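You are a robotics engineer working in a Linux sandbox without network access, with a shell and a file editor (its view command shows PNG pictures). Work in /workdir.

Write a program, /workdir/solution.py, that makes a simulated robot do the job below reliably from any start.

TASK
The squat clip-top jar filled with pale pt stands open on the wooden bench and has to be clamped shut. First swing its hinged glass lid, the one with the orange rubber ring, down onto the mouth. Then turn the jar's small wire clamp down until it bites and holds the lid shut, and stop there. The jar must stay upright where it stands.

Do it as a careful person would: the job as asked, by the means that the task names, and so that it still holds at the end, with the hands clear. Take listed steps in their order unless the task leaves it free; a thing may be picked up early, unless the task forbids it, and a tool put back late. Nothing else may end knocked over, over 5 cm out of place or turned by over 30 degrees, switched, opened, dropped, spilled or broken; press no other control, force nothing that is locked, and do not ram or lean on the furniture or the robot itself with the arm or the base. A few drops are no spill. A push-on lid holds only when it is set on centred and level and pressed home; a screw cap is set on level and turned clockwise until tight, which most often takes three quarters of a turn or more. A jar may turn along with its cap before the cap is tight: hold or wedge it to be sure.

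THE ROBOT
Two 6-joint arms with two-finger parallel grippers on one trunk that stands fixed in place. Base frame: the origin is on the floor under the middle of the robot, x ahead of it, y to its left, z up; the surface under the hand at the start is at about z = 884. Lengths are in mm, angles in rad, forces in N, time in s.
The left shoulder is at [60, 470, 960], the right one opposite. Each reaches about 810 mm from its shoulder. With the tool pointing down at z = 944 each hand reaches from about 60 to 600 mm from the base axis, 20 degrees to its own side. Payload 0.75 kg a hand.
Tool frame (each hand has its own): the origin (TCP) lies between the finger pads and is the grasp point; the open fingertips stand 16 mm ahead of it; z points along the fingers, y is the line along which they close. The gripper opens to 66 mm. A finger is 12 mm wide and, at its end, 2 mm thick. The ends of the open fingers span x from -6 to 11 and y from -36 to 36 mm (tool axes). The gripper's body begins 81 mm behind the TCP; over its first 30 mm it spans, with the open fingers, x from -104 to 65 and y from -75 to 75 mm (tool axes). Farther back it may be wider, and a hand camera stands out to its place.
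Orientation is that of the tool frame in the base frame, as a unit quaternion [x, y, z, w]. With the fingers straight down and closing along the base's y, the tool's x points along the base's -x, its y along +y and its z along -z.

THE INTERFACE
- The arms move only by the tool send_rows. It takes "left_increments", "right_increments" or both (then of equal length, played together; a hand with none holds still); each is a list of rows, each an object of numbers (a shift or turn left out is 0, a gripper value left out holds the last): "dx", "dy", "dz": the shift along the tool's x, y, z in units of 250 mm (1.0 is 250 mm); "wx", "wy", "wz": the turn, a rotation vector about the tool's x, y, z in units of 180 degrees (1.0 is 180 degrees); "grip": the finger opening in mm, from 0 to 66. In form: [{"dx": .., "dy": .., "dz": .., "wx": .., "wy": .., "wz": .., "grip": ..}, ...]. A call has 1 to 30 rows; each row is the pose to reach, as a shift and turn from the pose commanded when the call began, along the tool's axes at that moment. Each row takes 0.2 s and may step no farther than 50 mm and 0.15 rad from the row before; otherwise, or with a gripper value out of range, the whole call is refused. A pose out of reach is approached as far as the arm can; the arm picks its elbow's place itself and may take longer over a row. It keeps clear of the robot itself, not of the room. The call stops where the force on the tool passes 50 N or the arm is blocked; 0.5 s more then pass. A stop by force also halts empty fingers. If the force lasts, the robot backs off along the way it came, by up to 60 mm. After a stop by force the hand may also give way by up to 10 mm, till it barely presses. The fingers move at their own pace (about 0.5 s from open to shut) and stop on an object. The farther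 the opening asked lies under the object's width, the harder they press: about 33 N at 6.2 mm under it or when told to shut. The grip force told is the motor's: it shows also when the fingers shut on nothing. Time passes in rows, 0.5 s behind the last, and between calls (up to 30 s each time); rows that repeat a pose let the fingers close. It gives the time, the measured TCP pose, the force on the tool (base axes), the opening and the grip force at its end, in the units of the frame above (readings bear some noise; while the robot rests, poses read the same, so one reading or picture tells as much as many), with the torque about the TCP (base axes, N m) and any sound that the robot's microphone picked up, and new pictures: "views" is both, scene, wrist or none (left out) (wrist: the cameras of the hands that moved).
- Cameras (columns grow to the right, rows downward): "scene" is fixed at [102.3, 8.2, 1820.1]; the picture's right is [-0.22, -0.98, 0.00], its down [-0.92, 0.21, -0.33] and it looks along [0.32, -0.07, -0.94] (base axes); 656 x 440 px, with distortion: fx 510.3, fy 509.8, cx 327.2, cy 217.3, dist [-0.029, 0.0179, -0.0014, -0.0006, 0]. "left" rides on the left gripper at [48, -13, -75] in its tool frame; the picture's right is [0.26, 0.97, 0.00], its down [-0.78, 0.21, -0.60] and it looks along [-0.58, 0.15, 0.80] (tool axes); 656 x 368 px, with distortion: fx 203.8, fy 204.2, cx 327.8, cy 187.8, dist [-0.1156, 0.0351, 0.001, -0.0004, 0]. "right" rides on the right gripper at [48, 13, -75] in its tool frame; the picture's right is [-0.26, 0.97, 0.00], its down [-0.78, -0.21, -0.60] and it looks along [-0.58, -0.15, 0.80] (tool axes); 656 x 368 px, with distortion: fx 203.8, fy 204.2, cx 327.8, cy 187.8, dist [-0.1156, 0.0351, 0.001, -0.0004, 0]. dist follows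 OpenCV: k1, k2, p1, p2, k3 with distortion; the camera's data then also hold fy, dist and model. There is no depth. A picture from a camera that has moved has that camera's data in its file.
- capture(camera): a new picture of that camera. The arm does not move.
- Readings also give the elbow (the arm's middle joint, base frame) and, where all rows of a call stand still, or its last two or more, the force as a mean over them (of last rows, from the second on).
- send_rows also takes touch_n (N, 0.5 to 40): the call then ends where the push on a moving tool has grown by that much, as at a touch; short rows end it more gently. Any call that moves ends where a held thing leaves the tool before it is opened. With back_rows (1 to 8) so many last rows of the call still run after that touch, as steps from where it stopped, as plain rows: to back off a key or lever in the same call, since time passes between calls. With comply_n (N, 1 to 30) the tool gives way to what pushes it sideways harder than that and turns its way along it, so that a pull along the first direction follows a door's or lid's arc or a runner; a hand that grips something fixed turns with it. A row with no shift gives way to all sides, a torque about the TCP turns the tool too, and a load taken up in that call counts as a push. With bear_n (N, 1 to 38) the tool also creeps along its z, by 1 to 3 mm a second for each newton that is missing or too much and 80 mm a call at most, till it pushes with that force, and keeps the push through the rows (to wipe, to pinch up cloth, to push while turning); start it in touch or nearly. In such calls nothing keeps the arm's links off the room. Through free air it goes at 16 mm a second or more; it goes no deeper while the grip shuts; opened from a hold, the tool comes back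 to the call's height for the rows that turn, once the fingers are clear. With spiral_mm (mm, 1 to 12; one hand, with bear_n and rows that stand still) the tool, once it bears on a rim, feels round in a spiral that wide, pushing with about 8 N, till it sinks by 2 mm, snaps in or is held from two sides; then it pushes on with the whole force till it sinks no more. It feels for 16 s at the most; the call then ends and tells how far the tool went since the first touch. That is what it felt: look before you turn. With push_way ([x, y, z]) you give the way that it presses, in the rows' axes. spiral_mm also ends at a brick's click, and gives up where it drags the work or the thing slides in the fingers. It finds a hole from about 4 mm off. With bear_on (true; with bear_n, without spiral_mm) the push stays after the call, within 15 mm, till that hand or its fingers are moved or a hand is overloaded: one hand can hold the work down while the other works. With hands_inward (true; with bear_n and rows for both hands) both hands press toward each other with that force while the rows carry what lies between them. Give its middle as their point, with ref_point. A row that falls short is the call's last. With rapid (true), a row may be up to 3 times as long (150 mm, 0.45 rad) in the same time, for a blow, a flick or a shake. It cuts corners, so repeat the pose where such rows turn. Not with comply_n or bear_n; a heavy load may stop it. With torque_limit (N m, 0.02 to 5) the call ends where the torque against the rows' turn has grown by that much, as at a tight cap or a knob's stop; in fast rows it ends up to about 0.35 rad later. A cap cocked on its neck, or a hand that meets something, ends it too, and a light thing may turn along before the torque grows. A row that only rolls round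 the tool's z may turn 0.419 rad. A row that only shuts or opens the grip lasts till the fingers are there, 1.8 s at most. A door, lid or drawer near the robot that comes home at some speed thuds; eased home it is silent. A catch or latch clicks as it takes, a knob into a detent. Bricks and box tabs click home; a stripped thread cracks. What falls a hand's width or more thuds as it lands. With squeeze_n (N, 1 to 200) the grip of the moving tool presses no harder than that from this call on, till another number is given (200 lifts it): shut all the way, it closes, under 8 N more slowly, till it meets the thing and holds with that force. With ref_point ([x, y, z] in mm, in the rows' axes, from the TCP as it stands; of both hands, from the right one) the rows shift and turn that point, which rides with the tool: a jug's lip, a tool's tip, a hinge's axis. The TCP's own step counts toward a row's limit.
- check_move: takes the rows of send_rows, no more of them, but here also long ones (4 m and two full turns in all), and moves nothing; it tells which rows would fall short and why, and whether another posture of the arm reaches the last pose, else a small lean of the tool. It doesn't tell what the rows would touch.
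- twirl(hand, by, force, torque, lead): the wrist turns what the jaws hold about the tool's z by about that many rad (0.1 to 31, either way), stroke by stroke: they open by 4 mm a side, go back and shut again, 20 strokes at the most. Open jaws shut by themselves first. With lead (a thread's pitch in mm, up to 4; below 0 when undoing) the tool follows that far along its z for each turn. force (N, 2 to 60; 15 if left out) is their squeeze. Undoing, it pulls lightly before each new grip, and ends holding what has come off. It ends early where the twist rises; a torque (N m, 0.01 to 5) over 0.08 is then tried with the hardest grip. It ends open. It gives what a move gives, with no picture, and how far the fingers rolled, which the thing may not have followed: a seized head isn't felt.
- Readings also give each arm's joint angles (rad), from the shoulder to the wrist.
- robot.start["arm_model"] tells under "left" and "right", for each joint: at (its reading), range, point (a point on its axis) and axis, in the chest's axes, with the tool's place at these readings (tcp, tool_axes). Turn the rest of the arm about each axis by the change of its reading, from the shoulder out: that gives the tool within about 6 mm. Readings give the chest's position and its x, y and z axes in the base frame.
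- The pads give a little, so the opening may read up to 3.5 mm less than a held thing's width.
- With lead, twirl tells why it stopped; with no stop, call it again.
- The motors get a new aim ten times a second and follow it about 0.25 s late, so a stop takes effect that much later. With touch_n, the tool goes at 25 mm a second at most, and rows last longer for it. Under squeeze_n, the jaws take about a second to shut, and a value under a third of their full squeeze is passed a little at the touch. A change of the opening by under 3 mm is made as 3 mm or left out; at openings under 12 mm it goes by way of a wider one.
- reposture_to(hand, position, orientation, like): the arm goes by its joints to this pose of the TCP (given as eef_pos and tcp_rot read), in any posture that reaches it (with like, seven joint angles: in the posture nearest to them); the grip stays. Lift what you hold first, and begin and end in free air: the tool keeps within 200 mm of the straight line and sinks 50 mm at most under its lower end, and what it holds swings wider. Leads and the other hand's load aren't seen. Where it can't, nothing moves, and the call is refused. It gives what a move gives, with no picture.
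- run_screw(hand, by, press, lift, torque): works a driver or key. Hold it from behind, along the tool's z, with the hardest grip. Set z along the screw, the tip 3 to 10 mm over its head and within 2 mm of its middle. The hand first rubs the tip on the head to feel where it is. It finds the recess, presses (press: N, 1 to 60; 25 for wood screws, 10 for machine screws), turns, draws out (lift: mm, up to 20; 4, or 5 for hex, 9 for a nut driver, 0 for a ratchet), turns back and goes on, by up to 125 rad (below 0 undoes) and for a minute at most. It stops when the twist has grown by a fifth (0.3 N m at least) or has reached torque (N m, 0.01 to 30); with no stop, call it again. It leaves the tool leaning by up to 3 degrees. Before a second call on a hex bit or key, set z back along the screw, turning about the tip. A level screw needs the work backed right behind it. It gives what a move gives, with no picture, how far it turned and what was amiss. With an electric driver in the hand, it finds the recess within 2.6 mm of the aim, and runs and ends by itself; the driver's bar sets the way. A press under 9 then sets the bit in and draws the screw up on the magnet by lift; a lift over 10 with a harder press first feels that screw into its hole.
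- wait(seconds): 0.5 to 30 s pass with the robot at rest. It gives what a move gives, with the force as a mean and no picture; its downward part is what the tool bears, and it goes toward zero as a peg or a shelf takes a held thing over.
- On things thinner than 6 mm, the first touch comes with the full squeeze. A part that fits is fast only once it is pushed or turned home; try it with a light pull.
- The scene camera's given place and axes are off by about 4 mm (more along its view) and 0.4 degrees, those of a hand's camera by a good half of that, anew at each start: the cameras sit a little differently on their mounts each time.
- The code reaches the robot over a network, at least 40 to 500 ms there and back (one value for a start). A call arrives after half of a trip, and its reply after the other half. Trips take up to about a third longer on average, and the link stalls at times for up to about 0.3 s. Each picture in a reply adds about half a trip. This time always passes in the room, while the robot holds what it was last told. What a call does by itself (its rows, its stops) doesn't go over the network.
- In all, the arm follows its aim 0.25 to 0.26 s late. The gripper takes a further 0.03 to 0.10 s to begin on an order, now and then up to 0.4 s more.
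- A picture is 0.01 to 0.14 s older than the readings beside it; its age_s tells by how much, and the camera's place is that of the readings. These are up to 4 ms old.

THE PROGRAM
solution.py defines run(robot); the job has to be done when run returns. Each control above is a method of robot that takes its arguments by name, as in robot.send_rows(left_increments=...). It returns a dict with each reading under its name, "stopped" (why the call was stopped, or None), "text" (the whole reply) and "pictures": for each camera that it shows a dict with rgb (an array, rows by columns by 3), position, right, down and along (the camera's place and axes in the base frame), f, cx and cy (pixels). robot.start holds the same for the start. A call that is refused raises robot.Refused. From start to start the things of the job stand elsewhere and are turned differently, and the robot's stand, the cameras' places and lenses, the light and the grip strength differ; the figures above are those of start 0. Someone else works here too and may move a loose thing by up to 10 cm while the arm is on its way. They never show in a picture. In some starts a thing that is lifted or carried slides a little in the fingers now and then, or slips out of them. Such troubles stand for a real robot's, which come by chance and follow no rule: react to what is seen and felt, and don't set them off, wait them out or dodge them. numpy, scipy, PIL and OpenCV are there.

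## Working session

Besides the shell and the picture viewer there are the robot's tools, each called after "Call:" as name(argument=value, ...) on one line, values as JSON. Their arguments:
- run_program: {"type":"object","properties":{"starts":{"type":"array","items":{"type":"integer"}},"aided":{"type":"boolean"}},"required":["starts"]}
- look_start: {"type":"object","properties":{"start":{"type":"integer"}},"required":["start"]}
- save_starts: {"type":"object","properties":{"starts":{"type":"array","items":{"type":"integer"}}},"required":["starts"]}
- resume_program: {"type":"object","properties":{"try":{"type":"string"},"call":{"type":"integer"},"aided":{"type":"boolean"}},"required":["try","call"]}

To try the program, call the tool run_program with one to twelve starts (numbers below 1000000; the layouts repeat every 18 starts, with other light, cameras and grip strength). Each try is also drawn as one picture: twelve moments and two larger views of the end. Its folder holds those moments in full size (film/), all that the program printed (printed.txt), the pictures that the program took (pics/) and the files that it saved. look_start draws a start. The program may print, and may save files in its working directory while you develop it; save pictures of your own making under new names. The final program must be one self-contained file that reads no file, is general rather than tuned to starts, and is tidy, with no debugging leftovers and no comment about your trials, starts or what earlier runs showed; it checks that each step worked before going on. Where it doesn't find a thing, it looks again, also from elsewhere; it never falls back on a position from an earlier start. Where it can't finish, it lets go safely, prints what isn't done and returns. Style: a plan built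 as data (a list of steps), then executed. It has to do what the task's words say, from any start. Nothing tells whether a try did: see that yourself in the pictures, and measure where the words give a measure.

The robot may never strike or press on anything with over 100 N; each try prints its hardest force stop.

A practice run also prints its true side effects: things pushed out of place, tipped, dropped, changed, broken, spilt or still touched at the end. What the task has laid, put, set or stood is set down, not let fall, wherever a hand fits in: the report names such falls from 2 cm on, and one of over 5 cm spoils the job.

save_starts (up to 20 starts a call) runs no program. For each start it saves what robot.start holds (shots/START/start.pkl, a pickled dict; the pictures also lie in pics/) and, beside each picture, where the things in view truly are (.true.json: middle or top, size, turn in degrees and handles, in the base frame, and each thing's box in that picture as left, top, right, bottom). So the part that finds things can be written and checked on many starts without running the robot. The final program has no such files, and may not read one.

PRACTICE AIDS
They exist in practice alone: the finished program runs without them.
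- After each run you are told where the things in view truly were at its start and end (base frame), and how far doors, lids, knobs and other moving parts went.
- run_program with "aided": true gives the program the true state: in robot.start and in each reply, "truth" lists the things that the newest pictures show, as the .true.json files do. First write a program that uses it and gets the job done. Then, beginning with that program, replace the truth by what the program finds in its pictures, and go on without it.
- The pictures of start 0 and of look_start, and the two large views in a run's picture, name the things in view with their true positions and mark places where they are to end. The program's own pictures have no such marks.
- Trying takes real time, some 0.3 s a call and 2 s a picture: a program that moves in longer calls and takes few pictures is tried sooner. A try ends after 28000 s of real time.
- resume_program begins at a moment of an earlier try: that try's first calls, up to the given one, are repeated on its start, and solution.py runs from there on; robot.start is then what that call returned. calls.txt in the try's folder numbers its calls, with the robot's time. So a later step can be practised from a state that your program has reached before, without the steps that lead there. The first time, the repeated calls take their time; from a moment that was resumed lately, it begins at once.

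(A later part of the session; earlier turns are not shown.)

Call:
run_program(starts=[1008,1009,1010,1011,1012,1013,1014,1015,1016], aided=false)

```text
start 1008: the program ran to its end; ended at 149 s after 67 calls; force stops 0; side effects: none; picture: runs/035_start1008/film.png
truly, at the start (base frame, mm): clip jar lid middle [465.0, -146.0, 1008.0], turned to 125.0 degrees (shut 0.0, open 125.0); clip jar clamp middle [375.0, -22.0, 953.0], turned to 80.0 degrees (shut 0.0, open 80.0); pork pate clip jar middle [416.0, -78.0, 926.0], turned -144.0 degrees; tomato middle [326.0, -367.0, 911.0], turned -126.0 degrees; tomato middle [393.0, -350.0, 912.0], turned -96.0 degrees; tomato middle [456.0, -378.0, 912.0], turned 12.0 degrees; tomato middle [401.0, -418.0, 911.0], turned 172.0 degrees; tomato middle [333.0, -441.0, 911.0], turned 5.0 degrees; kernel bowl middle [567.0, -249.0, 907.0], turned -178.0 degrees; crown cap middle [531.0, 242.0, 891.0], turned -178.0 degrees; tomato middle [386.0, -486.0, 913.0], turned -56.0 degrees; tomato tray middle [390.0, -485.0, 909.0], turned -88.0 degrees; tomato middle [322.0, -511.0, 912.0], turned -174.0 degrees; crown cap middle [530.0, 279.0, 891.0], turned -178.0 degrees; tomato middle [460.0, -476.0, 912.0], turned 54.0 degrees; crown cap dish middle [549.0, 261.0, 893.0], turned -178.0 degrees
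truly, at the end (base frame, mm): clip jar lid middle [416.0, -78.0, 977.0], turned to -0.0 degrees (shut 0.0, open 125.0); clip jar clamp middle [386.0, -36.0, 935.0], turned to -0.0 degrees (shut 0.0, open 80.0); tomato middle [326.0, -367.0, 911.0], turned -126.0 degrees; tomato middle [333.0, -441.0, 911.0], turned 5.0 degrees; tomato middle [393.0, -350.0, 912.0], turned -96.0 degrees; tomato middle [401.0, -418.0, 911.0], turned 172.0 degrees; tomato middle [322.0, -511.0, 912.0], turned -174.0 degrees; tomato middle [386.0, -486.0, 913.0], turned -56.0 degrees; tomato middle [456.0, -378.0, 912.0], turned 12.0 degrees; tomato tray middle [390.0, -485.0, 909.0], turned -88.0 degrees; tomato middle [460.0, -476.0, 912.0], turned 54.0 degrees; tomato middle [384.0, -555.0, 912.0], turned 117.0 degrees; tomato middle [453.0, -549.0, 913.0], turned -171.0 degrees; tomato middle [358.0, -619.0, 912.0], turned 117.0 degrees; crown cap middle [530.0, 279.0, 891.0], turned -178.0 degrees; juice bottle middle [555.0, 531.0, 996.0], turned -162.0 degrees
truly, parts that move: clip jar lid turns from 0 (shut) to 125 (open) degrees: 125 at the start, -0 to 125 on the way, -0 at the end; clip jar clamp turns from 0 (shut) to 80 (open) degrees: 80 at the start, -0 to 80 on the way, -0 at the end; cherry stoner plunger slides from 0 (shut) to 58 (open) mm: -0 at the start, -0 to -0 on the way, -0 at the end; tomato mill crank turns from 0 (shut) to 360 (open) degrees: -0 at the start, -0 to -0 on the way, -0 at the end; walnut cracker lever turns from 0 (shut) to 77 (open) degrees: -0 at the start, -0 to -0 on the way, -0 at the end; crown capper ram slides from 0 (shut) to 42 (open) mm: -0 at the start, -0 to -0 on the way, -0 at the end
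Done: the lid is shut and the clamp has clicked home.

start 1009: the program ran to its end; ended at 165 s after 69 calls; force stops 0; side effects: none; picture: runs/035_start1009/film.png
truly, at the start (base frame, mm): clip jar lid middle [429.0, -6.0, 995.0], turned to 125.0 degrees (shut 0.0, open 125.0); clip jar clamp middle [569.0, -69.0, 940.0], turned to 80.0 degrees (shut 0.0, open 80.0); tomato middle [415.0, -315.0, 898.0], turned -121.0 degrees; tomato middle [480.0, -292.0, 899.0], turned -91.0 degrees; tomato middle [428.0, -388.0, 898.0], turned 10.0 degrees; pork pate clip jar middle [506.0, -40.0, 913.0], turned 66.0 degrees; tomato middle [493.0, -360.0, 899.0], turned 176.0 degrees; tomato middle [545.0, -314.0, 900.0], turned 17.0 degrees; tomato middle [422.0, -458.0, 900.0], turned -169.0 degrees; tomato middle [484.0, -428.0, 900.0], turned -51.0 degrees; tomato tray middle [488.0, -427.0, 896.0], turned -83.0 degrees; tomato middle [557.0, -413.0, 900.0], turned 58.0 degrees; kernel bowl middle [645.0, -177.0, 894.0], turned -173.0 degrees; tomato middle [488.0, -497.0, 899.0], turned 122.0 degrees
truly, at the end (base frame, mm): clip jar lid middle [506.0, -42.0, 964.0], turned to -0.0 degrees (shut 0.0, open 125.0); clip jar clamp middle [553.0, -62.0, 922.0], turned to -0.0 degrees (shut 0.0, open 80.0); tomato middle [415.0, -315.0, 898.0], turned -121.0 degrees; tomato middle [428.0, -388.0, 898.0], turned 10.0 degrees; tomato middle [422.0, -458.0, 900.0], turned -169.0 degrees; tomato middle [480.0, -292.0, 899.0], turned -91.0 degrees; tomato middle [493.0, -360.0, 899.0], turned 176.0 degrees; tomato middle [484.0, -428.0, 900.0], turned -51.0 degrees; tomato tray middle [488.0, -427.0, 896.0], turned -83.0 degrees; tomato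 middle [488.0, -497.0, 899.0], turned 122.0 degrees; tomato middle [545.0, -314.0, 900.0], turned 17.0 degrees; tomato middle [557.0, -413.0, 900.0], turned 58.0 degrees; tomato middle [467.0, -563.0, 899.0], turned 122.0 degrees; crown cap middle [565.0, 346.0, 878.0], turned -173.0 degrees; tomato middle [556.0, -486.0, 901.0], turned -167.0 degrees; crown cap middle [569.0, 309.0, 878.0], turned -173.0 degrees
truly, parts that move: clip jar lid turns from 0 (shut) to 125 (open) degrees: 125 at the start, -0 to 125 on the way, -0 at the end; clip jar clamp turns from 0 (shut) to 80 (open) degrees: 80 at the start, -0 to 80 on the way, -0 at the end; cherry stoner plunger slides from 0 (shut) to 58 (open) mm: -0 at the start, -0 to -0 on the way, -0 at the end; walnut cracker lever turns from 0 (shut) to 77 (open) degrees: -0 at the start, -0 to -0 on the way, -0 at the end; tomato mill crank turns from 0 (shut) to 360 (open) degrees: -0 at the start, -0 to -0 on the way, -0 at the end
Done: the lid is shut and the clamp has clicked home.

start 1010: the program ran to its end; ended at 148 s after 69 calls; force stops 0; side effects: none; picture: runs/035_start1010/film.png
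truly, at the start (base frame, mm): clip jar lid middle [352.0, -64.0, 1010.0], turned to 125.0 degrees (shut 0.0, open 125.0); clip jar clamp middle [501.0, -27.0, 955.0], turned to 80.0 degrees (shut 0.0, open 80.0); pork pate clip jar middle [434.0, -44.0, 929.0], turned 104.0 degrees; walnut middle [559.0, 670.0, 907.0], turned 166.0 degrees; walnut middle [598.0, 663.0, 907.0], turned 138.0 degrees
truly, at the end (base frame, mm): clip jar lid middle [433.0, -43.0, 980.0], turned to -0.0 degrees (shut 0.0, open 125.0); clip jar clamp middle [483.0, -33.0, 938.0], turned to -0.0 degrees (shut 0.0, open 80.0); tomato middle [363.0, -642.0, 913.0], turned -133.0 degrees; tomato middle [431.0, -634.0, 915.0], turned -104.0 degrees; pork pate clip jar middle [433.0, -43.0, 929.0], turned 101.0 degrees
truly, parts that move: clip jar lid turns from 0 (shut) to 125 (open) degrees: 125 at the start, -0 to 125 on the way, -0 at the end; clip jar clamp turns from 0 (shut) to 80 (open) degrees: 80 at the start, -0 to 80 on the way, -0 at the end; crown capper ram slides from 0 (shut) to 42 (open) mm: -0 at the start, -0 to -0 on the way, -0 at the end; cherry stoner plunger slides from 0 (shut) to 58 (open) mm: -0 at the start, -0 to -0 on the way, -0 at the end
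Done: the lid is shut and the clamp has clicked home.

start 1011: the program ran to its end; ended at 136 s after 65 calls; force stops 0; side effects: none; picture: runs/035_start1011/film.png
truly, at the start (base frame, mm): clip jar lid middle [461.0, -93.0, 1012.0], turned to 125.0 degrees (shut 0.0, open 125.0); clip jar clamp middle [441.0, 59.0, 957.0], turned to 80.0 degrees (shut 0.0, open 80.0); tomato middle [363.0, -454.0, 916.0], turned 111.0 degrees; tomato middle [396.0, -393.0, 916.0], turned 111.0 degrees; tomato middle [338.0, -343.0, 916.0], turned -180.0 degrees; tomato middle [470.0, -463.0, 916.0], turned 157.0 degrees; tomato middle [405.0, -325.0, 917.0], turned -61.0 degrees; tomato middle [465.0, -394.0, 918.0], turned -177.0 degrees; wiping cloth middle [392.0, -594.0, 891.0], its own corners [[483.0, -499.0, 888.0], [305.0, -488.0, 888.0], [288.0, -685.0, 889.0], [486.0, -697.0, 889.0]], 97% lying open; tomato tray middle [409.0, -324.0, 913.0], turned -94.0 degrees; tomato middle [356.0, -275.0, 915.0], turned 0.0 degrees; tomato middle [479.0, -322.0, 916.0], turned 48.0 degrees; pork pate clip jar middle [450.0, -10.0, 930.0], turned -172.0 degrees; tomato middle [426.0, -259.0, 915.0], turned 166.0 degrees; tomato middle [356.0, -201.0, 915.0], turned -131.0 degrees; tomato middle [425.0, -190.0, 916.0], turned -102.0 degrees
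truly, at the end (base frame, mm): clip jar lid middle [451.0, -10.0, 981.0], turned to -0.0 degrees (shut 0.0, open 125.0); clip jar clamp middle [444.0, 41.0, 939.0], turned to -0.0 degrees (shut 0.0, open 80.0); tomato middle [338.0, -343.0, 916.0], turned -180.0 degrees; tomato middle [356.0, -275.0, 915.0], turned 0.0 degrees; tomato middle [405.0, -325.0, 917.0], turned -61.0 degrees; tomato middle [396.0, -393.0, 916.0], turned 111.0 degrees; tomato middle [363.0, -454.0, 916.0], turned 111.0 degrees; tomato tray middle [409.0, -324.0, 913.0], turned -94.0 degrees; tomato middle [356.0, -201.0, 915.0], turned -131.0 degrees; tomato middle [426.0, -259.0, 915.0], turned 166.0 degrees; tomato middle [465.0, -394.0, 918.0], turned -177.0 degrees; tomato middle [479.0, -322.0, 916.0], turned 48.0 degrees; tomato middle [425.0, -190.0, 916.0], turned -102.0 degrees; tomato middle [470.0, -463.0, 916.0], turned 157.0 degrees; tomato middle [485.0, -224.0, 916.0], turned 7.0 degrees; wiping cloth middle [392.0, -594.0, 891.0], its own corners [[483.0, -499.0, 888.0], [305.0, -488.0, 888.0], [288.0, -685.0, 889.0], [486.0, -697.0, 889.0]], 97% lying open
truly, parts that move: clip jar lid turns from 0 (shut) to 125 (open) degrees: 125 at the start, -0 to 125 on the way, -0 at the end; clip jar clamp turns from 0 (shut) to 80 (open) degrees: 80 at the start, -0 to 80 on the way, -0 at the end; tomato mill crank turns from 0 (shut) to 360 (open) degrees: -0 at the start, -0 to -0 on the way, -0 at the end; cherry stoner plunger slides from 0 (shut) to 58 (open) mm: -0 at the start, -0 to -0 on the way, -0 at the end
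Done: the lid is shut and the clamp has clicked home.

start 1012: the program ran to its end; ended at 139 s after 69 calls; force stops 0; side effects: none; picture: runs/035_start1012/film.png
truly, at the start (base frame, mm): clip jar lid middle [379.0, -62.0, 1011.0], turned to 125.0 degrees (shut 0.0, open 125.0); clip jar clamp middle [491.0, 42.0, 956.0], turned to 80.0 degrees (shut 0.0, open 80.0); tomato middle [413.0, -488.0, 916.0], turned -171.0 degrees; tomato middle [421.0, -418.0, 915.0], turned 8.0 degrees; tomato middle [410.0, -344.0, 914.0], turned -123.0 degrees; tomato middle [476.0, -459.0, 916.0], turned -53.0 degrees; tomato middle [478.0, -528.0, 916.0], turned 120.0 degrees; tomato middle [455.0, -593.0, 915.0], turned 120.0 degrees; tomato tray middle [480.0, -458.0, 913.0], turned -85.0 degrees; tomato middle [487.0, -391.0, 915.0], turned 175.0 degrees; pork pate clip jar middle [440.0, -5.0, 930.0], turned 133.0 degrees; tomato middle [476.0, -323.0, 916.0], turned -93.0 degrees; tomato middle [546.0, -519.0, 917.0], turned -168.0 degrees; tomato middle [549.0, -446.0, 916.0], turned 57.0 degrees; tomato middle [540.0, -347.0, 916.0], turned 16.0 degrees; tomato middle [562.0, -586.0, 915.0], turned 166.0 degrees
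truly, at the end (base frame, mm): clip jar lid middle [441.0, -3.0, 981.0], turned to -0.0 degrees (shut 0.0, open 125.0); clip jar clamp middle [479.0, 32.0, 939.0], turned to -0.0 degrees (shut 0.0, open 80.0); tomato middle [410.0, -344.0, 914.0], turned -123.0 degrees; tomato middle [421.0, -418.0, 915.0], turned 8.0 degrees; tomato middle [413.0, -488.0, 916.0], turned -171.0 degrees; tomato middle [476.0, -323.0, 916.0], turned -93.0 degrees; tomato middle [487.0, -391.0, 915.0], turned 175.0 degrees; tomato middle [476.0, -459.0, 916.0], turned -53.0 degrees; tomato tray middle [480.0, -458.0, 913.0], turned -85.0 degrees; tomato middle [540.0, -347.0, 916.0], turned 16.0 degrees; tomato middle [478.0, -528.0, 916.0], turned 120.0 degrees; tomato middle [549.0, -446.0, 916.0], turned 57.0 degrees; tomato middle [455.0, -593.0, 915.0], turned 120.0 degrees; tomato middle [546.0, -519.0, 917.0], turned -168.0 degrees; crown cap middle [578.0, 312.0, 894.0], turned -175.0 degrees; crown cap middle [581.0, 275.0, 894.0], turned -175.0 degrees
truly, parts that move: clip jar lid turns from 0 (shut) to 125 (open) degrees: 125 at the start, -0 to 125 on the way, -0 at the end; clip jar clamp turns from 0 (shut) to 80 (open) degrees: 80 at the start, -0 to 80 on the way, -0 at the end; cherry stoner plunger slides from 0 (shut) to 58 (open) mm: -0 at the start, -0 to -0 on the way, -0 at the end
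Done: the lid is shut and the clamp has clicked home.

start 1013: the program ran to its end; ended at 135 s after 68 calls; force stops 0; side effects: none; picture: runs/035_start1013/film.png
truly, at the start (base frame, mm): clip jar lid middle [480.0, -252.0, 998.0], turned to 125.0 degrees (shut 0.0, open 125.0); clip jar clamp middle [347.0, -175.0, 943.0], turned to 80.0 degrees (shut 0.0, open 80.0); tomato middle [338.0, -393.0, 901.0], turned -131.0 degrees; tomato middle [339.0, -468.0, 902.0], turned 0.0 degrees; tomato middle [406.0, -382.0, 903.0], turned -101.0 degrees; tomato middle [408.0, -451.0, 902.0], turned 167.0 degrees; tomato middle [322.0, -536.0, 903.0], turned -179.0 degrees; tomato middle [388.0, -517.0, 903.0], turned -61.0 degrees; tomato middle [467.0, -415.0, 903.0], turned 8.0 degrees; pork pate clip jar middle [408.0, -210.0, 916.0], turned -120.0 degrees; tomato tray middle [392.0, -516.0, 899.0], turned -93.0 degrees; juice bottle middle [644.0, 482.0, 986.0], turned -167.0 degrees; tomato middle [380.0, -585.0, 902.0], turned 112.0 degrees; tomato middle [462.0, -514.0, 903.0], turned 49.0 degrees; tomato middle [449.0, -586.0, 904.0], turned -176.0 degrees; tomato middle [348.0, -647.0, 902.0], turned 112.0 degrees
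truly, at the end (base frame, mm): clip jar lid middle [410.0, -208.0, 967.0], turned to -0.0 degrees (shut 0.0, open 125.0); clip jar clamp middle [366.0, -182.0, 925.0], turned to -0.0 degrees (shut 0.0, open 80.0); tomato middle [338.0, -393.0, 901.0], turned -131.0 degrees; tomato middle [406.0, -382.0, 903.0], turned -101.0 degrees; tomato middle [339.0, -468.0, 902.0], turned 0.0 degrees; tomato middle [408.0, -451.0, 902.0], turned 167.0 degrees; pork pate clip jar middle [410.0, -208.0, 916.0], turned -120.0 degrees; tomato middle [322.0, -536.0, 903.0], turned -179.0 degrees; tomato middle [467.0, -415.0, 903.0], turned 8.0 degrees; tomato middle [388.0, -517.0, 903.0], turned -61.0 degrees; tomato tray middle [392.0, -516.0, 899.0], turned -93.0 degrees; tomato middle [462.0, -514.0, 903.0], turned 49.0 degrees; tomato middle [380.0, -585.0, 902.0], turned 112.0 degrees; tomato middle [449.0, -586.0, 904.0], turned -176.0 degrees; tomato middle [348.0, -647.0, 902.0], turned 112.0 degrees; kernel bowl middle [588.0, -296.0, 897.0], turned 177.0 degrees
truly, parts that move: clip jar lid turns from 0 (shut) to 125 (open) degrees: 125 at the start, -0 to 125 on the way, -0 at the end; clip jar clamp turns from 0 (shut) to 80 (open) degrees: 80 at the start, -0 to 80 on the way, -0 at the end; cherry stoner plunger slides from 0 (shut) to 58 (open) mm: -0 at the start, -0 to -0 on the way, -0 at the end; tomato mill crank turns from 0 (shut) to 360 (open) degrees: -0 at the start, -0 to -0 on the way, -0 at the end
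Done: the lid is shut and the clamp has clicked home.

start 1014: the program ran to its end; ended at 133 s after 67 calls; force stops 0; side effects: none; picture: runs/035_start1014/film.png
truly, at the start (base frame, mm): clip jar lid middle [560.0, -91.0, 1007.0], turned to 125.0 degrees (shut 0.0, open 125.0); clip jar clamp middle [445.0, 11.0, 952.0], turned to 80.0 degrees (shut 0.0, open 80.0); pork pate clip jar middle [497.0, -35.0, 926.0], turned -131.0 degrees; crown cap middle [603.0, 81.0, 890.0], turned 176.0 degrees; crown cap middle [605.0, 118.0, 890.0], turned 176.0 degrees; crown cap dish middle [623.0, 98.0, 892.0], turned 176.0 degrees; tomato middle [339.0, -505.0, 910.0], turned -131.0 degrees
truly, at the end (base frame, mm): clip jar lid middle [500.0, -35.0, 977.0], turned to -0.0 degrees (shut 0.0, open 125.0); clip jar clamp middle [462.0, -1.0, 935.0], turned to -0.0 degrees (shut 0.0, open 80.0); tomato middle [339.0, -505.0, 910.0], turned -131.0 degrees; tomato middle [407.0, -494.0, 912.0], turned -102.0 degrees; tomato middle [338.0, -580.0, 911.0], turned 0.0 degrees; tomato middle [408.0, -563.0, 911.0], turned 166.0 degrees; tomato middle [467.0, -528.0, 912.0], turned 7.0 degrees; tomato middle [387.0, -629.0, 912.0], turned -61.0 degrees; tomato middle [320.0, -648.0, 912.0], turned -180.0 degrees; tomato tray middle [391.0, -629.0, 909.0], turned -94.0 degrees; kernel bowl middle [590.0, -411.0, 906.0], turned 176.0 degrees; tomato middle [461.0, -627.0, 912.0], turned 48.0 degrees; juice bottle middle [655.0, 366.0, 996.0], turned -168.0 degrees; tomato middle [378.0, -697.0, 912.0], turned 111.0 degrees
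truly, parts that move: clip jar lid turns from 0 (shut) to 125 (open) degrees: 125 at the start, -0 to 125 on the way, -0 at the end; clip jar clamp turns from 0 (shut) to 80 (open) degrees: 80 at the start, 0 to 80 on the way, -0 at the end; cherry stoner plunger slides from 0 (shut) to 58 (open) mm: -0 at the start, -0 to -0 on the way, -0 at the end; crown capper ram slides from 0 (shut) to 42 (open) mm: -0 at the start, -0 to -0 on the way, -0 at the end; walnut cracker lever turns from 0 (shut) to 77 (open) degrees: -0 at the start, -0 to -0 on the way, -0 at the end
Done: the lid is shut and the clamp has clicked home.

start 1015: the program ran to its end; ended at 139 s after 69 calls; force stops 0; side effects: none; picture: runs/035_start1015/film.png
truly, at the start (base frame, mm): clip jar lid middle [383.0, 66.0, 1009.0], turned to 125.0 degrees (shut 0.0, open 125.0); clip jar clamp middle [508.0, -23.0, 954.0], turned to 80.0 degrees (shut 0.0, open 80.0); pork pate clip jar middle [451.0, 17.0, 927.0], turned 54.0 degrees; crown cap middle [610.0, 152.0, 892.0], turned -178.0 degrees; crown cap middle [611.0, 115.0, 892.0], turned -178.0 degrees
truly, at the end (base frame, mm): clip jar lid middle [452.0, 16.0, 978.0], turned to -0.0 degrees (shut 0.0, open 125.0); clip jar clamp middle [493.0, -14.0, 936.0], turned to -0.0 degrees (shut 0.0, open 80.0); tomato middle [409.0, -495.0, 912.0], turned -125.0 degrees; tomato middle [476.0, -477.0, 913.0], turned -96.0 degrees; tomato middle [416.0, -569.0, 912.0], turned 5.0 degrees; tomato middle [483.0, -546.0, 912.0], turned 172.0 degrees; tomato middle [539.0, -505.0, 913.0], turned 13.0 degrees; tomato middle [405.0, -638.0, 913.0], turned -174.0 degrees; juice bottle middle [633.0, 405.0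, 997.0], turned -162.0 degrees; tomato middle [469.0, -613.0, 914.0], turned -55.0 degrees; tomato tray middle [473.0, -612.0, 910.0], turned -88.0 degrees; pork pate clip jar middle [452.0, 16.0, 927.0], turned 54.0 degrees
truly, parts that move: clip jar lid turns from 0 (shut) to 125 (open) degrees: 125 at the start, -0 to 125 on the way, -0 at the end; clip jar clamp turns from 0 (shut) to 80 (open) degrees: 80 at the start, 0 to 80 on the way, -0 at the end; cherry stoner plunger slides from 0 (shut) to 58 (open) mm: -0 at the start, -0 to -0 on the way, -0 at the end; crown capper ram slides from 0 (shut) to 42 (open) mm: -0 at the start, -0 to -0 on the way, -0 at the end; crown capper lever turns from 0 (shut) to 85 (open) degrees: -0 at the start, -0 to -0 on the way, -0 at the end
Done: the lid is shut and the clamp has clicked home.

start 1016: the program ran to its end; ended at 154 s after 71 calls; force stops 0; side effects: none; picture: runs/035_start1016/film.png
truly, at the start (base frame, mm): clip jar lid middle [491.0, 45.0, 998.0], turned to 125.0 degrees (shut 0.0, open 125.0); clip jar clamp middle [625.0, 119.0, 943.0], turned to 80.0 degrees (shut 0.0, open 80.0); tomato middle [355.0, -217.0, 901.0], turned -133.0 degrees; tomato middle [424.0, -208.0, 902.0], turned -103.0 degrees; tomato middle [353.0, -292.0, 901.0], turned -2.0 degrees; tomato middle [423.0, -277.0, 901.0], turned 165.0 degrees; tomato middle [483.0, -243.0, 902.0], turned 6.0 degrees; tomato middle [334.0, -360.0, 902.0], turned 179.0 degrees; tomato middle [401.0, -343.0, 902.0], turned -63.0 degrees; tomato tray middle [404.0, -342.0, 899.0], turned -95.0 degrees; pork pate clip jar middle [564.0, 86.0, 916.0], turned 119.0 degrees; tomato middle [475.0, -342.0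, 902.0], turned 47.0 degrees; kernel bowl middle [608.0, -129.0, 896.0], turned 175.0 degrees; tomato middle [390.0, -411.0, 902.0], turned 110.0 degrees; tomato middle [459.0, -414.0, 903.0], turned -178.0 degrees
truly, at the end (base frame, mm): clip jar lid middle [564.0, 86.0, 967.0], turned to -0.0 degrees (shut 0.0, open 125.0); clip jar clamp middle [609.0, 110.0, 925.0], turned to -0.0 degrees (shut 0.0, open 80.0); tomato middle [334.0, -360.0, 902.0], turned 179.0 degrees; tomato middle [353.0, -292.0, 901.0], turned -2.0 degrees; tomato middle [401.0, -343.0, 902.0], turned -63.0 degrees; tomato middle [390.0, -411.0, 902.0], turned 110.0 degrees; tomato middle [356.0, -471.0, 902.0], turned 110.0 degrees; tomato middle [355.0, -217.0, 901.0], turned -133.0 degrees; tomato tray middle [404.0, -342.0, 899.0], turned -95.0 degrees; tomato middle [423.0, -277.0, 901.0], turned 165.0 degrees; tomato middle [459.0, -414.0, 903.0], turned -178.0 degrees; tomato middle [475.0, -342.0, 902.0], turned 47.0 degrees; tomato middle [424.0, -208.0, 902.0], turned -103.0 degrees; tomato middle [483.0, -243.0, 902.0], turned 6.0 degrees; tomato middle [463.0, -482.0, 902.0], turned 156.0 degrees; wiping cloth middle [382.0, -611.0, 876.0], its own corners [[475.0, -519.0, 874.0], [298.0, -504.0, 874.0], [276.0, -701.0, 874.0], [473.0, -716.0, 874.0]], 97% lying open
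truly, parts that move: clip jar lid turns from 0 (shut) to 125 (open) degrees: 125 at the start, -0 to 125 on the way, -0 at the end; clip jar clamp turns from 0 (shut) to 80 (open) degrees: 80 at the start, -0 to 80 on the way, -0 at the end; cherry stoner plunger slides from 0 (shut) to 58 (open) mm: -0 at the start, -0 to -0 on the way, -0 at the end; walnut cracker lever turns from 0 (shut) to 77 (open) degrees: -0 at the start, -0 to -0 on the way, -0 at the end; tomato mill crank turns from 0 (shut) to 360 (open) degrees: -0 at the start, -0 to -0 on the way, -0 at the end
Done: the lid is shut and the clamp has clicked home.
```

```bash
cd /workdir && cat src/[a-g]_*.py | cmp - solution.py && wc -l solution.py && grep -n -i -E "truth|debug|open\(|pickle|start [0-9]|trial" solution.py | head
```

```text
1055 solution.py
105:    def is_open(self):
991:def lid_open(job):
```

Call:
run_program(starts=[1017,1018,1019,1020,1021,1022,1023,1024,1025])

```text
start 1017: the program ran to its end; ended at 183 s after 71 calls; force stops 0; side effects: none; picture: runs/036_start1017/film.png
truly, at the start (base frame, mm): clip jar lid middle [300.0, 65.0, 1005.0], turned to 125.0 degrees (shut 0.0, open 125.0); clip jar clamp middle [443.0, 121.0, 950.0], turned to 80.0 degrees (shut 0.0, open 80.0); tomato middle [409.0, -486.0, 908.0], turned 9.0 degrees; tomato middle [396.0, -413.0, 908.0], turned -121.0 degrees; tomato middle [403.0, -557.0, 910.0], turned -170.0 degrees; pork pate clip jar middle [378.0, 96.0, 923.0], turned 111.0 degrees; tomato middle [465.0, -527.0, 910.0], turned -51.0 degrees; tomato middle [475.0, -459.0, 909.0], turned 176.0 degrees; tomato middle [462.0, -391.0, 909.0], turned -92.0 degrees; tomato tray middle [469.0, -526.0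, 906.0], turned -84.0 degrees; tomato middle [468.0, -596.0, 909.0], turned 121.0 degrees; tomato middle [527.0, -414.0, 910.0], turned 17.0 degrees; tomato middle [538.0, -512.0, 910.0], turned 58.0 degrees; tomato middle [447.0, -661.0, 909.0], turned 121.0 degrees; tomato middle [537.0, -585.0, 911.0], turned -167.0 degrees; crown cap middle [552.0, 246.0, 888.0], turned -174.0 degrees
truly, at the end (base frame, mm): clip jar lid middle [379.0, 97.0, 974.0], turned to -0.0 degrees (shut 0.0, open 125.0); clip jar clamp middle [427.0, 116.0, 932.0], turned to -0.0 degrees (shut 0.0, open 80.0); tomato middle [396.0, -413.0, 908.0], turned -121.0 degrees; tomato middle [462.0, -391.0, 909.0], turned -92.0 degrees; tomato middle [409.0, -486.0, 908.0], turned 9.0 degrees; tomato middle [475.0, -459.0, 909.0], turned 176.0 degrees; tomato middle [403.0, -557.0, 910.0], turned -170.0 degrees; pork pate clip jar middle [379.0, 97.0, 923.0], turned 111.0 degrees; tomato middle [527.0, -414.0, 910.0], turned 17.0 degrees; tomato middle [465.0, -527.0, 910.0], turned -51.0 degrees; juice bottle middle [557.0, 500.0, 993.0], turned -158.0 degrees; tomato tray middle [469.0, -526.0, 906.0], turned -84.0 degrees; crown cap middle [552.0, 246.0, 888.0], turned -174.0 degrees; tomato middle [538.0, -512.0, 910.0], turned 58.0 degrees; tomato middle [468.0, -596.0, 909.0], turned 121.0 degrees; crown cap middle [556.0, 210.0, 888.0], turned -174.0 degrees
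truly, parts that move: clip jar lid turns from 0 (shut) to 125 (open) degrees: 125 at the start, -0 to 125 on the way, -0 at the end; clip jar clamp turns from 0 (shut) to 80 (open) degrees: 80 at the start, -0 to 80 on the way, -0 at the end; crown capper ram slides from 0 (shut) to 42 (open) mm: -0 at the start, -0 to -0 on the way, -0 at the end; cherry stoner plunger slides from 0 (shut) to 58 (open) mm: -0 at the start, -0 to -0 on the way, -0 at the end
Done: the lid is shut and the clamp has clicked home.

start 1018: the program ran to its end; ended at 139 s after 68 calls; force stops 0; side effects: none; picture: runs/036_start1018/film.png
truly, at the start (base frame, mm): clip jar lid middle [339.0, 66.0, 1011.0], turned to 125.0 degrees (shut 0.0, open 125.0); clip jar clamp middle [461.0, -27.0, 956.0], turned to 80.0 degrees (shut 0.0, open 80.0); pork pate clip jar middle [406.0, 15.0, 930.0], turned 52.0 degrees; tomato middle [349.0, -292.0, 914.0], turned -125.0 degrees; tomato middle [416.0, -274.0, 916.0], turned -95.0 degrees; tomato middle [358.0, -366.0, 915.0], turned 6.0 degrees; tomato middle [480.0, -301.0, 916.0], turned 13.0 degrees; tomato middle [425.0, -342.0, 915.0], turned 173.0 degrees; kernel bowl middle [588.0, -170.0, 910.0], turned -177.0 degrees; tomato middle [412.0, -410.0, 916.0], turned -55.0 degrees; tomato middle [348.0, -436.0, 916.0], turned -173.0 degrees; crown cap middle [545.0, 320.0, 894.0], turned -177.0 degrees; tomato tray middle [415.0, -409.0, 913.0], turned -87.0 degrees; tomato middle [485.0, -399.0, 916.0], turned 55.0 degrees; crown cap middle [543.0, 357.0, 894.0], turned -177.0 degrees
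truly, at the end (base frame, mm): clip jar lid middle [406.0, 14.0, 981.0], turned to -0.0 degrees (shut 0.0, open 125.0); clip jar clamp middle [447.0, -17.0, 939.0], turned to -0.0 degrees (shut 0.0, open 80.0); tomato middle [358.0, -366.0, 915.0], turned 6.0 degrees; tomato middle [349.0, -292.0, 914.0], turned -125.0 degrees; tomato middle [348.0, -436.0, 916.0], turned -173.0 degrees; tomato middle [412.0, -410.0, 916.0], turned -55.0 degrees; tomato middle [425.0, -342.0, 915.0], turned 173.0 degrees; tomato middle [416.0, -274.0, 916.0], turned -95.0 degrees; tomato tray middle [415.0, -409.0, 913.0], turned -87.0 degrees; tomato middle [411.0, -479.0, 916.0], turned 118.0 degrees; tomato middle [480.0, -301.0, 916.0], turned 13.0 degrees; tomato middle [485.0, -399.0, 916.0], turned 55.0 degrees; tomato middle [385.0, -543.0, 915.0], turned 118.0 degrees; tomato middle [479.0, -472.0, 917.0], turned -170.0 degrees; tomato middle [492.0, -540.0, 915.0], turned 164.0 degrees; crown cap middle [543.0, 357.0, 894.0], turned -177.0 degrees
truly, parts that move: clip jar lid turns from 0 (shut) to 125 (open) degrees: 125 at the start, -0 to 125 on the way, -0 at the end; clip jar clamp turns from 0 (shut) to 80 (open) degrees: 80 at the start, -0 to 80 on the way, -0 at the end; cherry stoner plunger slides from 0 (shut) to 58 (open) mm: -0 at the start, -0 to -0 on the way, -0 at the end; walnut cracker lever turns from 0 (shut) to 77 (open) degrees: -0 at the start, -0 to -0 on the way, -0 at the end; tomato mill crank turns from 0 (shut) to 360 (open) degrees: -0 at the start, -0 to -0 on the way, -0 at the end
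Done: the lid is shut and the clamp has clicked home.

start 1019: the program ran to its end; ended at 144 s after 67 calls; force stops 0; side effects: none; picture: runs/036_start1019/film.png
truly, at the start (base frame, mm): clip jar lid middle [497.0, -52.0, 1012.0], turned to 125.0 degrees (shut 0.0, open 125.0); clip jar clamp middle [370.0, 35.0, 957.0], turned to 80.0 degrees (shut 0.0, open 80.0); pork pate clip jar middle [427.0, -4.0, 931.0], turned -124.0 degrees; tomato middle [448.0, -262.0, 915.0], turned -127.0 degrees; tomato middle [515.0, -246.0, 917.0], turned -97.0 degrees; tomato middle [454.0, -336.0, 916.0], turned 4.0 degrees; tomato middle [521.0, -315.0, 916.0], turned 171.0 degrees; tomato middle [441.0, -406.0, 917.0], turned -175.0 degrees; tomato middle [578.0, -275.0, 917.0], turned 11.0 degrees; tomato middle [506.0, -382.0, 917.0], turned -57.0 degrees; tomato tray middle [510.0, -381.0, 914.0], turned -89.0 degrees
truly, at the end (base frame, mm): clip jar lid middle [428.0, -4.0, 982.0], turned to -0.0 degrees (shut 0.0, open 125.0); clip jar clamp middle [385.0, 24.0, 940.0], turned to -0.0 degrees (shut 0.0, open 80.0); tomato middle [441.0, -406.0, 917.0], turned -175.0 degrees; tomato middle [454.0, -336.0, 916.0], turned 4.0 degrees; tomato middle [448.0, -262.0, 915.0], turned -127.0 degrees; tomato middle [506.0, -382.0, 917.0], turned -57.0 degrees; tomato middle [521.0, -315.0, 916.0], turned 171.0 degrees; tomato middle [502.0, -451.0, 917.0], turned 116.0 degrees; tomato tray middle [510.0, -381.0, 914.0], turned -89.0 degrees; tomato middle [475.0, -514.0, 916.0], turned 116.0 degrees; tomato middle [515.0, -246.0, 917.0], turned -97.0 degrees; tomato middle [579.0, -374.0, 917.0], turned 53.0 degrees; tomato middle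 [571.0, -447.0, 918.0], turned -172.0 degrees; tomato middle [578.0, -275.0, 917.0], turned 11.0 degrees; tomato middle [582.0, -515.0, 916.0], turned 162.0 degrees
truly, parts that move: clip jar lid turns from 0 (shut) to 125 (open) degrees: 125 at the start, -0 to 125 on the way, -0 at the end; clip jar clamp turns from 0 (shut) to 80 (open) degrees: 80 at the start, -0 to 80 on the way, -0 at the end; tomato mill crank turns from 0 (shut) to 360 (open) degrees: -0 at the start, -0 to -0 on the way, -0 at the end
Done: the lid is shut and the clamp has clicked home.

start 1020: the program ran to its end; ended at 176 s after 71 calls; force stops 0; side effects: none; picture: runs/036_start1020/film.png
truly, at the start (base frame, mm): clip jar lid middle [325.0, -166.0, 1010.0], turned to 125.0 degrees (shut 0.0, open 125.0); clip jar clamp middle [478.0, -153.0, 955.0], turned to 80.0 degrees (shut 0.0, open 80.0); tomato middle [306.0, -450.0, 913.0], turned -132.0 degrees; tomato middle [375.0, -440.0, 914.0], turned -102.0 degrees; pork pate clip jar middle [409.0, -159.0, 928.0], turned 95.0 degrees; tomato middle [305.0, -524.0, 913.0], turned -1.0 degrees; tomato middle [375.0, -509.0, 913.0], turned 165.0 degrees; tomato middle [434.0, -475.0, 914.0], turned 6.0 degrees; tomato middle [353.0, -575.0, 914.0], turned -62.0 degrees; juice bottle middle [634.0, 417.0, 998.0], turned -169.0 degrees; kernel bowl middle [559.0, -359.0, 908.0], turned 176.0 degrees; tomato middle [286.0, -592.0, 914.0], turned 179.0 degrees; tomato tray middle [357.0, -574.0, 911.0], turned -94.0 degrees; tomato middle [427.0, -573.0, 914.0], turned 47.0 degrees; tomato middle [343.0, -643.0, 914.0], turned 110.0 degrees
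truly, at the end (base frame, mm): clip jar lid middle [407.0, -159.0, 979.0], turned to -0.0 degrees (shut 0.0, open 125.0); clip jar clamp middle [458.0, -155.0, 937.0], turned to -0.0 degrees (shut 0.0, open 80.0); tomato middle [306.0, -450.0, 913.0], turned -132.0 degrees; tomato middle [375.0, -440.0, 914.0], turned -102.0 degrees; tomato middle [305.0, -524.0, 913.0], turned -1.0 degrees; tomato middle [375.0, -509.0, 913.0], turned 165.0 degrees; tomato middle [434.0, -475.0, 914.0], turned 6.0 degrees; pork pate clip jar middle [407.0, -159.0, 928.0], turned 95.0 degrees; tomato middle [353.0, -575.0, 914.0], turned -62.0 degrees; tomato middle [286.0, -592.0, 914.0], turned 179.0 degrees; tomato tray middle [357.0, -574.0, 911.0], turned -94.0 degrees; tomato middle [427.0, -573.0, 914.0], turned 47.0 degrees; kernel bowl middle [559.0, -359.0, 908.0], turned 176.0 degrees; tomato middle [343.0, -643.0, 914.0], turned 110.0 degrees; juice bottle middle [634.0, 417.0, 998.0], turned -169.0 degrees; tomato middle [412.0, -645.0, 915.0], turned -178.0 degrees
truly, parts that move: clip jar lid turns from 0 (shut) to 125 (open) degrees: 125 at the start, -0 to 125 on the way, -0 at the end; clip jar clamp turns from 0 (shut) to 80 (open) degrees: 80 at the start, -0 to 80 on the way, -0 at the end; cherry stoner plunger slides from 0 (shut) to 58 (open) mm: -0 at the start, -0 to -0 on the way, -0 at the end; walnut cracker lever turns from 0 (shut) to 77 (open) degrees: -0 at the start, -0 to -0 on the way, -0 at the end
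Done: the lid is shut and the clamp has clicked home.

start 1021: the program ran to its end; ended at 151 s after 70 calls; force stops 0; side effects: none; picture: runs/036_start1021/film.png
truly, at the start (base frame, mm): clip jar lid middle [490.0, 50.0, 1002.0], turned to 125.0 degrees (shut 0.0, open 125.0); clip jar clamp middle [483.0, -103.0, 947.0], turned to 80.0 degrees (shut 0.0, open 80.0); pork pate clip jar middle [486.0, -34.0, 921.0], turned -3.0 degrees
truly, at the end (base frame, mm): clip jar lid middle [488.0, -34.0, 972.0], turned to -0.0 degrees (shut 0.0, open 125.0); clip jar clamp middle [485.0, -86.0, 930.0], turned to -0.0 degrees (shut 0.0, open 80.0); tomato middle [468.0, -545.0, 905.0], turned -131.0 degrees; tomato middle [537.0, -534.0, 907.0], turned -102.0 degrees; tomato middle [468.0, -619.0, 906.0], turned 0.0 degrees; tomato middle [538.0, -603.0, 906.0], turned 166.0 degrees
truly, parts that move: clip jar lid turns from 0 (shut) to 125 (open) degrees: 125 at the start, -0 to 125 on the way, -0 at the end; clip jar clamp turns from 0 (shut) to 80 (open) degrees: 80 at the start, 0 to 80 on the way, -0 at the end; cherry stoner plunger slides from 0 (shut) to 58 (open) mm: -0 at the start, -0 to -0 on the way, -0 at the end
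Done: the lid is shut and the clamp has clicked home.

start 1022: the program ran to its end; ended at 127 s after 67 calls; force stops 0; side effects: none; picture: runs/036_start1022/film.png
truly, at the start (base frame, mm): clip jar lid middle [520.0, 119.0, 1008.0], turned to 125.0 degrees (shut 0.0, open 125.0); clip jar clamp middle [380.0, 56.0, 952.0], turned to 80.0 degrees (shut 0.0, open 80.0); pork pate clip jar middle [444.0, 85.0, 926.0], turned -66.0 degrees; tomato middle [364.0, -340.0, 911.0], turned -123.0 degrees; crown cap middle [536.0, 279.0, 890.0], turned -175.0 degrees; tomato middle [430.0, -319.0, 912.0], turned -93.0 degrees; crown cap middle [533.0, 316.0, 890.0], turned -175.0 degrees; crown cap dish middle [553.0, 299.0, 893.0], turned -175.0 degrees; crown cap middle [573.0, 283.0, 890.0], turned -175.0 degrees; crown cap middle [570.0, 319.0, 890.0], turned -175.0 degrees; tomato middle [495.0, -343.0, 912.0], turned 16.0 degrees; tomato middle [376.0, -414.0, 911.0], turned 8.0 degrees; tomato middle [442.0, -387.0, 911.0], turned 175.0 degrees; cherry stoner plunger middle [709.0, 183.0, 1139.0], slid to -0.0 (shut 0.0, open 58.0); kernel bowl middle [598.0, -209.0, 906.0], turned -175.0 degrees; stoned cherry dish middle [624.0, 175.0, 902.0], turned -175.0 degrees
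truly, at the end (base frame, mm): clip jar lid middle [445.0, 84.0, 977.0], turned to -0.0 degrees (shut 0.0, open 125.0); clip jar clamp middle [398.0, 63.0, 935.0], turned to -0.0 degrees (shut 0.0, open 80.0); tomato middle [364.0, -340.0, 911.0], turned -123.0 degrees; tomato middle [376.0, -414.0, 911.0], turned 8.0 degrees; tomato middle [430.0, -319.0, 912.0], turned -93.0 degrees; tomato middle [368.0, -484.0, 912.0], turned -171.0 degrees; tomato middle [442.0, -387.0, 911.0], turned 175.0 degrees; tomato middle [431.0, -455.0, 912.0], turned -53.0 degrees; tomato tray middle [435.0, -454.0, 909.0], turned -85.0 degrees; tomato middle [495.0, -343.0, 912.0], turned 16.0 degrees; tomato middle [433.0, -524.0, 912.0], turned 120.0 degrees; tomato middle [504.0, -442.0, 912.0], turned 57.0 degrees; crown cap middle [533.0, 316.0, 890.0], turned -175.0 degrees; tomato middle [410.0, -589.0, 912.0], turned 120.0 degrees; tomato middle [501.0, -515.0, 913.0], turned -168.0 degrees; crown cap middle [536.0, 279.0, 890.0], turned -175.0 degrees
truly, parts that move: clip jar lid turns from 0 (shut) to 125 (open) degrees: 125 at the start, -0 to 125 on the way, -0 at the end; clip jar clamp turns from 0 (shut) to 80 (open) degrees: 80 at the start, -0 to 80 on the way, -0 at the end; cherry stoner plunger slides from 0 (shut) to 58 (open) mm: -0 at the start, -0 to -0 on the way, -0 at the end; crown capper ram slides from 0 (shut) to 42 (open) mm: -0 at the start, -0 to -0 on the way, -0 at the end; walnut cracker lever turns from 0 (shut) to 77 (open) degrees: -0 at the start, -0 to -0 on the way, -0 at the end
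Done: the lid is shut and the clamp has clicked home.

start 1023: the program ran to its end; ended at 132 s after 67 calls; force stops 0; side effects: none; picture: runs/036_start1023/film.png
truly, at the start (base frame, mm): clip jar lid middle [523.0, -18.0, 998.0], turned to 125.0 degrees (shut 0.0, open 125.0); clip jar clamp middle [374.0, 20.0, 943.0], turned to 80.0 degrees (shut 0.0, open 80.0); tomato middle [449.0, -168.0, 901.0], turned -122.0 degrees; pork pate clip jar middle [442.0, 3.0, 916.0], turned -104.0 degrees; tomato middle [462.0, -242.0, 901.0], turned 9.0 degrees; tomato middle [515.0, -146.0, 902.0], turned -92.0 degrees; tomato middle [455.0, -312.0, 902.0], turned -170.0 degrees; tomato middle [527.0, -214.0, 901.0], turned 176.0 degrees; tomato middle [518.0, -282.0, 903.0], turned -52.0 degrees; tomato tray middle [521.0, -281.0, 899.0], turned -84.0 degrees; tomato middle [580.0, -169.0, 902.0], turned 17.0 degrees; tomato middle [520.0, -351.0, 902.0], turned 121.0 degrees; tomato middle [590.0, -268.0, 902.0], turned 58.0 degrees
truly, at the end (base frame, mm): clip jar lid middle [441.0, 6.0, 967.0], turned to -0.0 degrees (shut 0.0, open 125.0); clip jar clamp middle [391.0, 19.0, 925.0], turned to -0.0 degrees (shut 0.0, open 80.0); tomato middle [455.0, -312.0, 902.0], turned -170.0 degrees; tomato middle [462.0, -242.0, 901.0], turned 9.0 degrees; tomato middle [498.0, -417.0, 902.0], turned 121.0 degrees; tomato middle [520.0, -351.0, 902.0], turned 121.0 degrees; tomato middle [518.0, -282.0, 903.0], turned -52.0 degrees; tomato middle [449.0, -168.0, 901.0], turned -122.0 degrees; tomato tray middle [521.0, -281.0, 899.0], turned -84.0 degrees; tomato middle [527.0, -214.0, 901.0], turned 176.0 degrees; tomato middle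 [589.0, -341.0, 903.0], turned -167.0 degrees; tomato middle [515.0, -146.0, 902.0], turned -92.0 degrees; tomato middle [590.0, -268.0, 902.0], turned 58.0 degrees; tomato middle [605.0, -408.0, 902.0], turned 167.0 degrees; tomato middle [580.0, -169.0, 902.0], turned 17.0 degrees
truly, parts that move: clip jar lid turns from 0 (shut) to 125 (open) degrees: 125 at the start, -0 to 125 on the way, -0 at the end; clip jar clamp turns from 0 (shut) to 80 (open) degrees: 80 at the start, 0 to 80 on the way, -0 at the end; tomato mill crank turns from 0 (shut) to 360 (open) degrees: -0 at the start, -0 to -0 on the way, -0 at the end
Done: the lid is shut and the clamp has clicked home.

start 1024: the program ran to its end; ended at 128 s after 67 calls; force stops 0; side effects: none; picture: runs/036_start1024/film.png
truly, at the start (base frame, mm): clip jar lid middle [353.0, -113.0, 997.0], turned to 125.0 degrees (shut 0.0, open 125.0); clip jar clamp middle [467.0, -10.0, 941.0], turned to 80.0 degrees (shut 0.0, open 80.0); pork pate clip jar middle [416.0, -57.0, 915.0], turned 132.0 degrees; tomato middle [348.0, -393.0, 900.0], turned -124.0 degrees; tomato middle [415.0, -374.0, 901.0], turned -95.0 degrees; crown cap middle [539.0, 220.0, 879.0], turned -177.0 degrees; crown cap middle [537.0, 257.0, 879.0], turned -177.0 degrees; crown cap dish middle [557.0, 240.0, 882.0], turned -177.0 degrees; crown cap middle [576.0, 223.0, 879.0], turned -177.0 degrees; tomato middle [357.0, -467.0, 900.0], turned 7.0 degrees; tomato middle [479.0, -401.0, 901.0], turned 14.0 degrees; cherry stoner plunger middle [709.0, 119.0, 1128.0], slid to -0.0 (shut 0.0, open 58.0); tomato middle [424.0, -443.0, 900.0], turned 173.0 degrees; stoned cherry dish middle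 [624.0, 114.0, 891.0], turned -177.0 degrees; crown cap middle [574.0, 260.0, 879.0], turned -177.0 degrees; kernel bowl middle [586.0, -269.0, 895.0], turned -177.0 degrees
truly, at the end (base frame, mm): clip jar lid middle [416.0, -57.0, 966.0], turned to -0.0 degrees (shut 0.0, open 125.0); clip jar clamp middle [454.0, -22.0, 924.0], turned to -0.0 degrees (shut 0.0, open 80.0); tomato middle [348.0, -393.0, 900.0], turned -124.0 degrees; tomato middle [415.0, -374.0, 901.0], turned -95.0 degrees; tomato middle [357.0, -467.0, 900.0], turned 7.0 degrees; tomato middle [424.0, -443.0, 900.0], turned 173.0 degrees; tomato middle [348.0, -537.0, 901.0], turned -173.0 degrees; tomato middle [479.0, -401.0, 901.0], turned 14.0 degrees; tomato middle [411.0, -510.0, 901.0], turned -54.0 degrees; tomato tray middle [415.0, -510.0, 898.0], turned -87.0 degrees; tomato middle [485.0, -499.0, 901.0], turned 55.0 degrees; tomato middle [411.0, -579.0, 901.0], turned 118.0 degrees; juice bottle middle [556.0, 510.0, 985.0], turned -161.0 degrees; crown cap middle [537.0, 257.0, 879.0], turned -177.0 degrees; tomato middle [480.0, -572.0, 902.0], turned -170.0 degrees; crown cap middle [539.0, 220.0, 879.0], turned -177.0 degrees
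truly, parts that move: clip jar lid turns from 0 (shut) to 125 (open) degrees: 125 at the start, -0 to 125 on the way, -0 at the end; clip jar clamp turns from 0 (shut) to 80 (open) degrees: 80 at the start, -0 to 80 on the way, -0 at the end; cherry stoner plunger slides from 0 (shut) to 58 (open) mm: -0 at the start, -0 to -0 on the way, -0 at the end; walnut cracker lever turns from 0 (shut) to 77 (open) degrees: -0 at the start, -0 to -0 on the way, -0 at the end
Done: the lid is shut and the clamp has clicked home.

start 1025: the program ran to its end; ended at 157 s after 71 calls; force stops 0; side effects: none; picture: runs/036_start1025/film.png
truly, at the start (base frame, mm): clip jar lid middle [504.0, -51.0, 1007.0], turned to 125.0 degrees (shut 0.0, open 125.0); clip jar clamp middle [562.0, 91.0, 952.0], turned to 80.0 degrees (shut 0.0, open 80.0); tomato middle [400.0, -298.0, 910.0], turned -127.0 degrees; tomato middle [468.0, -282.0, 911.0], turned -97.0 degrees; pork pate clip jar middle [536.0, 26.0, 925.0], turned 158.0 degrees; tomato middle [406.0, -372.0, 910.0], turned 4.0 degrees; tomato middle [474.0, -351.0, 910.0], turned 171.0 degrees; tomato middle [531.0, -311.0, 911.0], turned 12.0 degrees; crown cap middle [615.0, 308.0, 889.0], turned -179.0 degrees; tomato middle [394.0, -442.0, 911.0], turned -175.0 degrees; tomato middle [459.0, -418.0, 911.0], turned -57.0 degrees; crown cap middle [614.0, 345.0, 889.0], turned -179.0 degrees
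truly, at the end (base frame, mm): clip jar lid middle [536.0, 27.0, 976.0], turned to -0.0 degrees (shut 0.0, open 125.0); clip jar clamp middle [556.0, 75.0, 934.0], turned to -0.0 degrees (shut 0.0, open 80.0); tomato middle [406.0, -372.0, 910.0], turned 4.0 degrees; tomato middle [400.0, -298.0, 910.0], turned -127.0 degrees; tomato middle [394.0, -442.0, 911.0], turned -175.0 degrees; tomato middle [459.0, -418.0, 911.0], turned -57.0 degrees; tomato middle [474.0, -351.0, 910.0], turned 171.0 degrees; tomato middle [468.0, -282.0, 911.0], turned -97.0 degrees; tomato tray middle [463.0, -417.0, 908.0], turned -89.0 degrees; tomato middle [456.0, -487.0, 911.0], turned 116.0 degrees; tomato middle [428.0, -550.0, 911.0], turned 116.0 degrees; tomato middle [531.0, -311.0, 911.0], turned 12.0 degrees; tomato middle [532.0, -409.0, 911.0], turned 53.0 degrees; tomato middle [525.0, -482.0, 912.0], turned -172.0 degrees; tomato middle [535.0, -551.0, 911.0], turned 162.0 degrees; crown cap middle [614.0, 345.0, 889.0], turned -179.0 degrees
truly, parts that move: clip jar lid turns from 0 (shut) to 125 (open) degrees: 125 at the start, -0 to 125 on the way, -0 at the end; clip jar clamp turns from 0 (shut) to 80 (open) degrees: 80 at the start, -0 to 80 on the way, -0 at the end; cherry stoner plunger slides from 0 (shut) to 58 (open) mm: -0 at the start, -0 to -0 on the way, -0 at the end; walnut cracker lever turns from 0 (shut) to 77 (open) degrees: -0 at the start, -0 to -0 on the way, -0 at the end; tomato mill crank turns from 0 (shut) to 360 (open) degrees: -0 at the start, -0 to -0 on the way, -0 at the end
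Done: the lid is shut and the clamp has clicked home.
```

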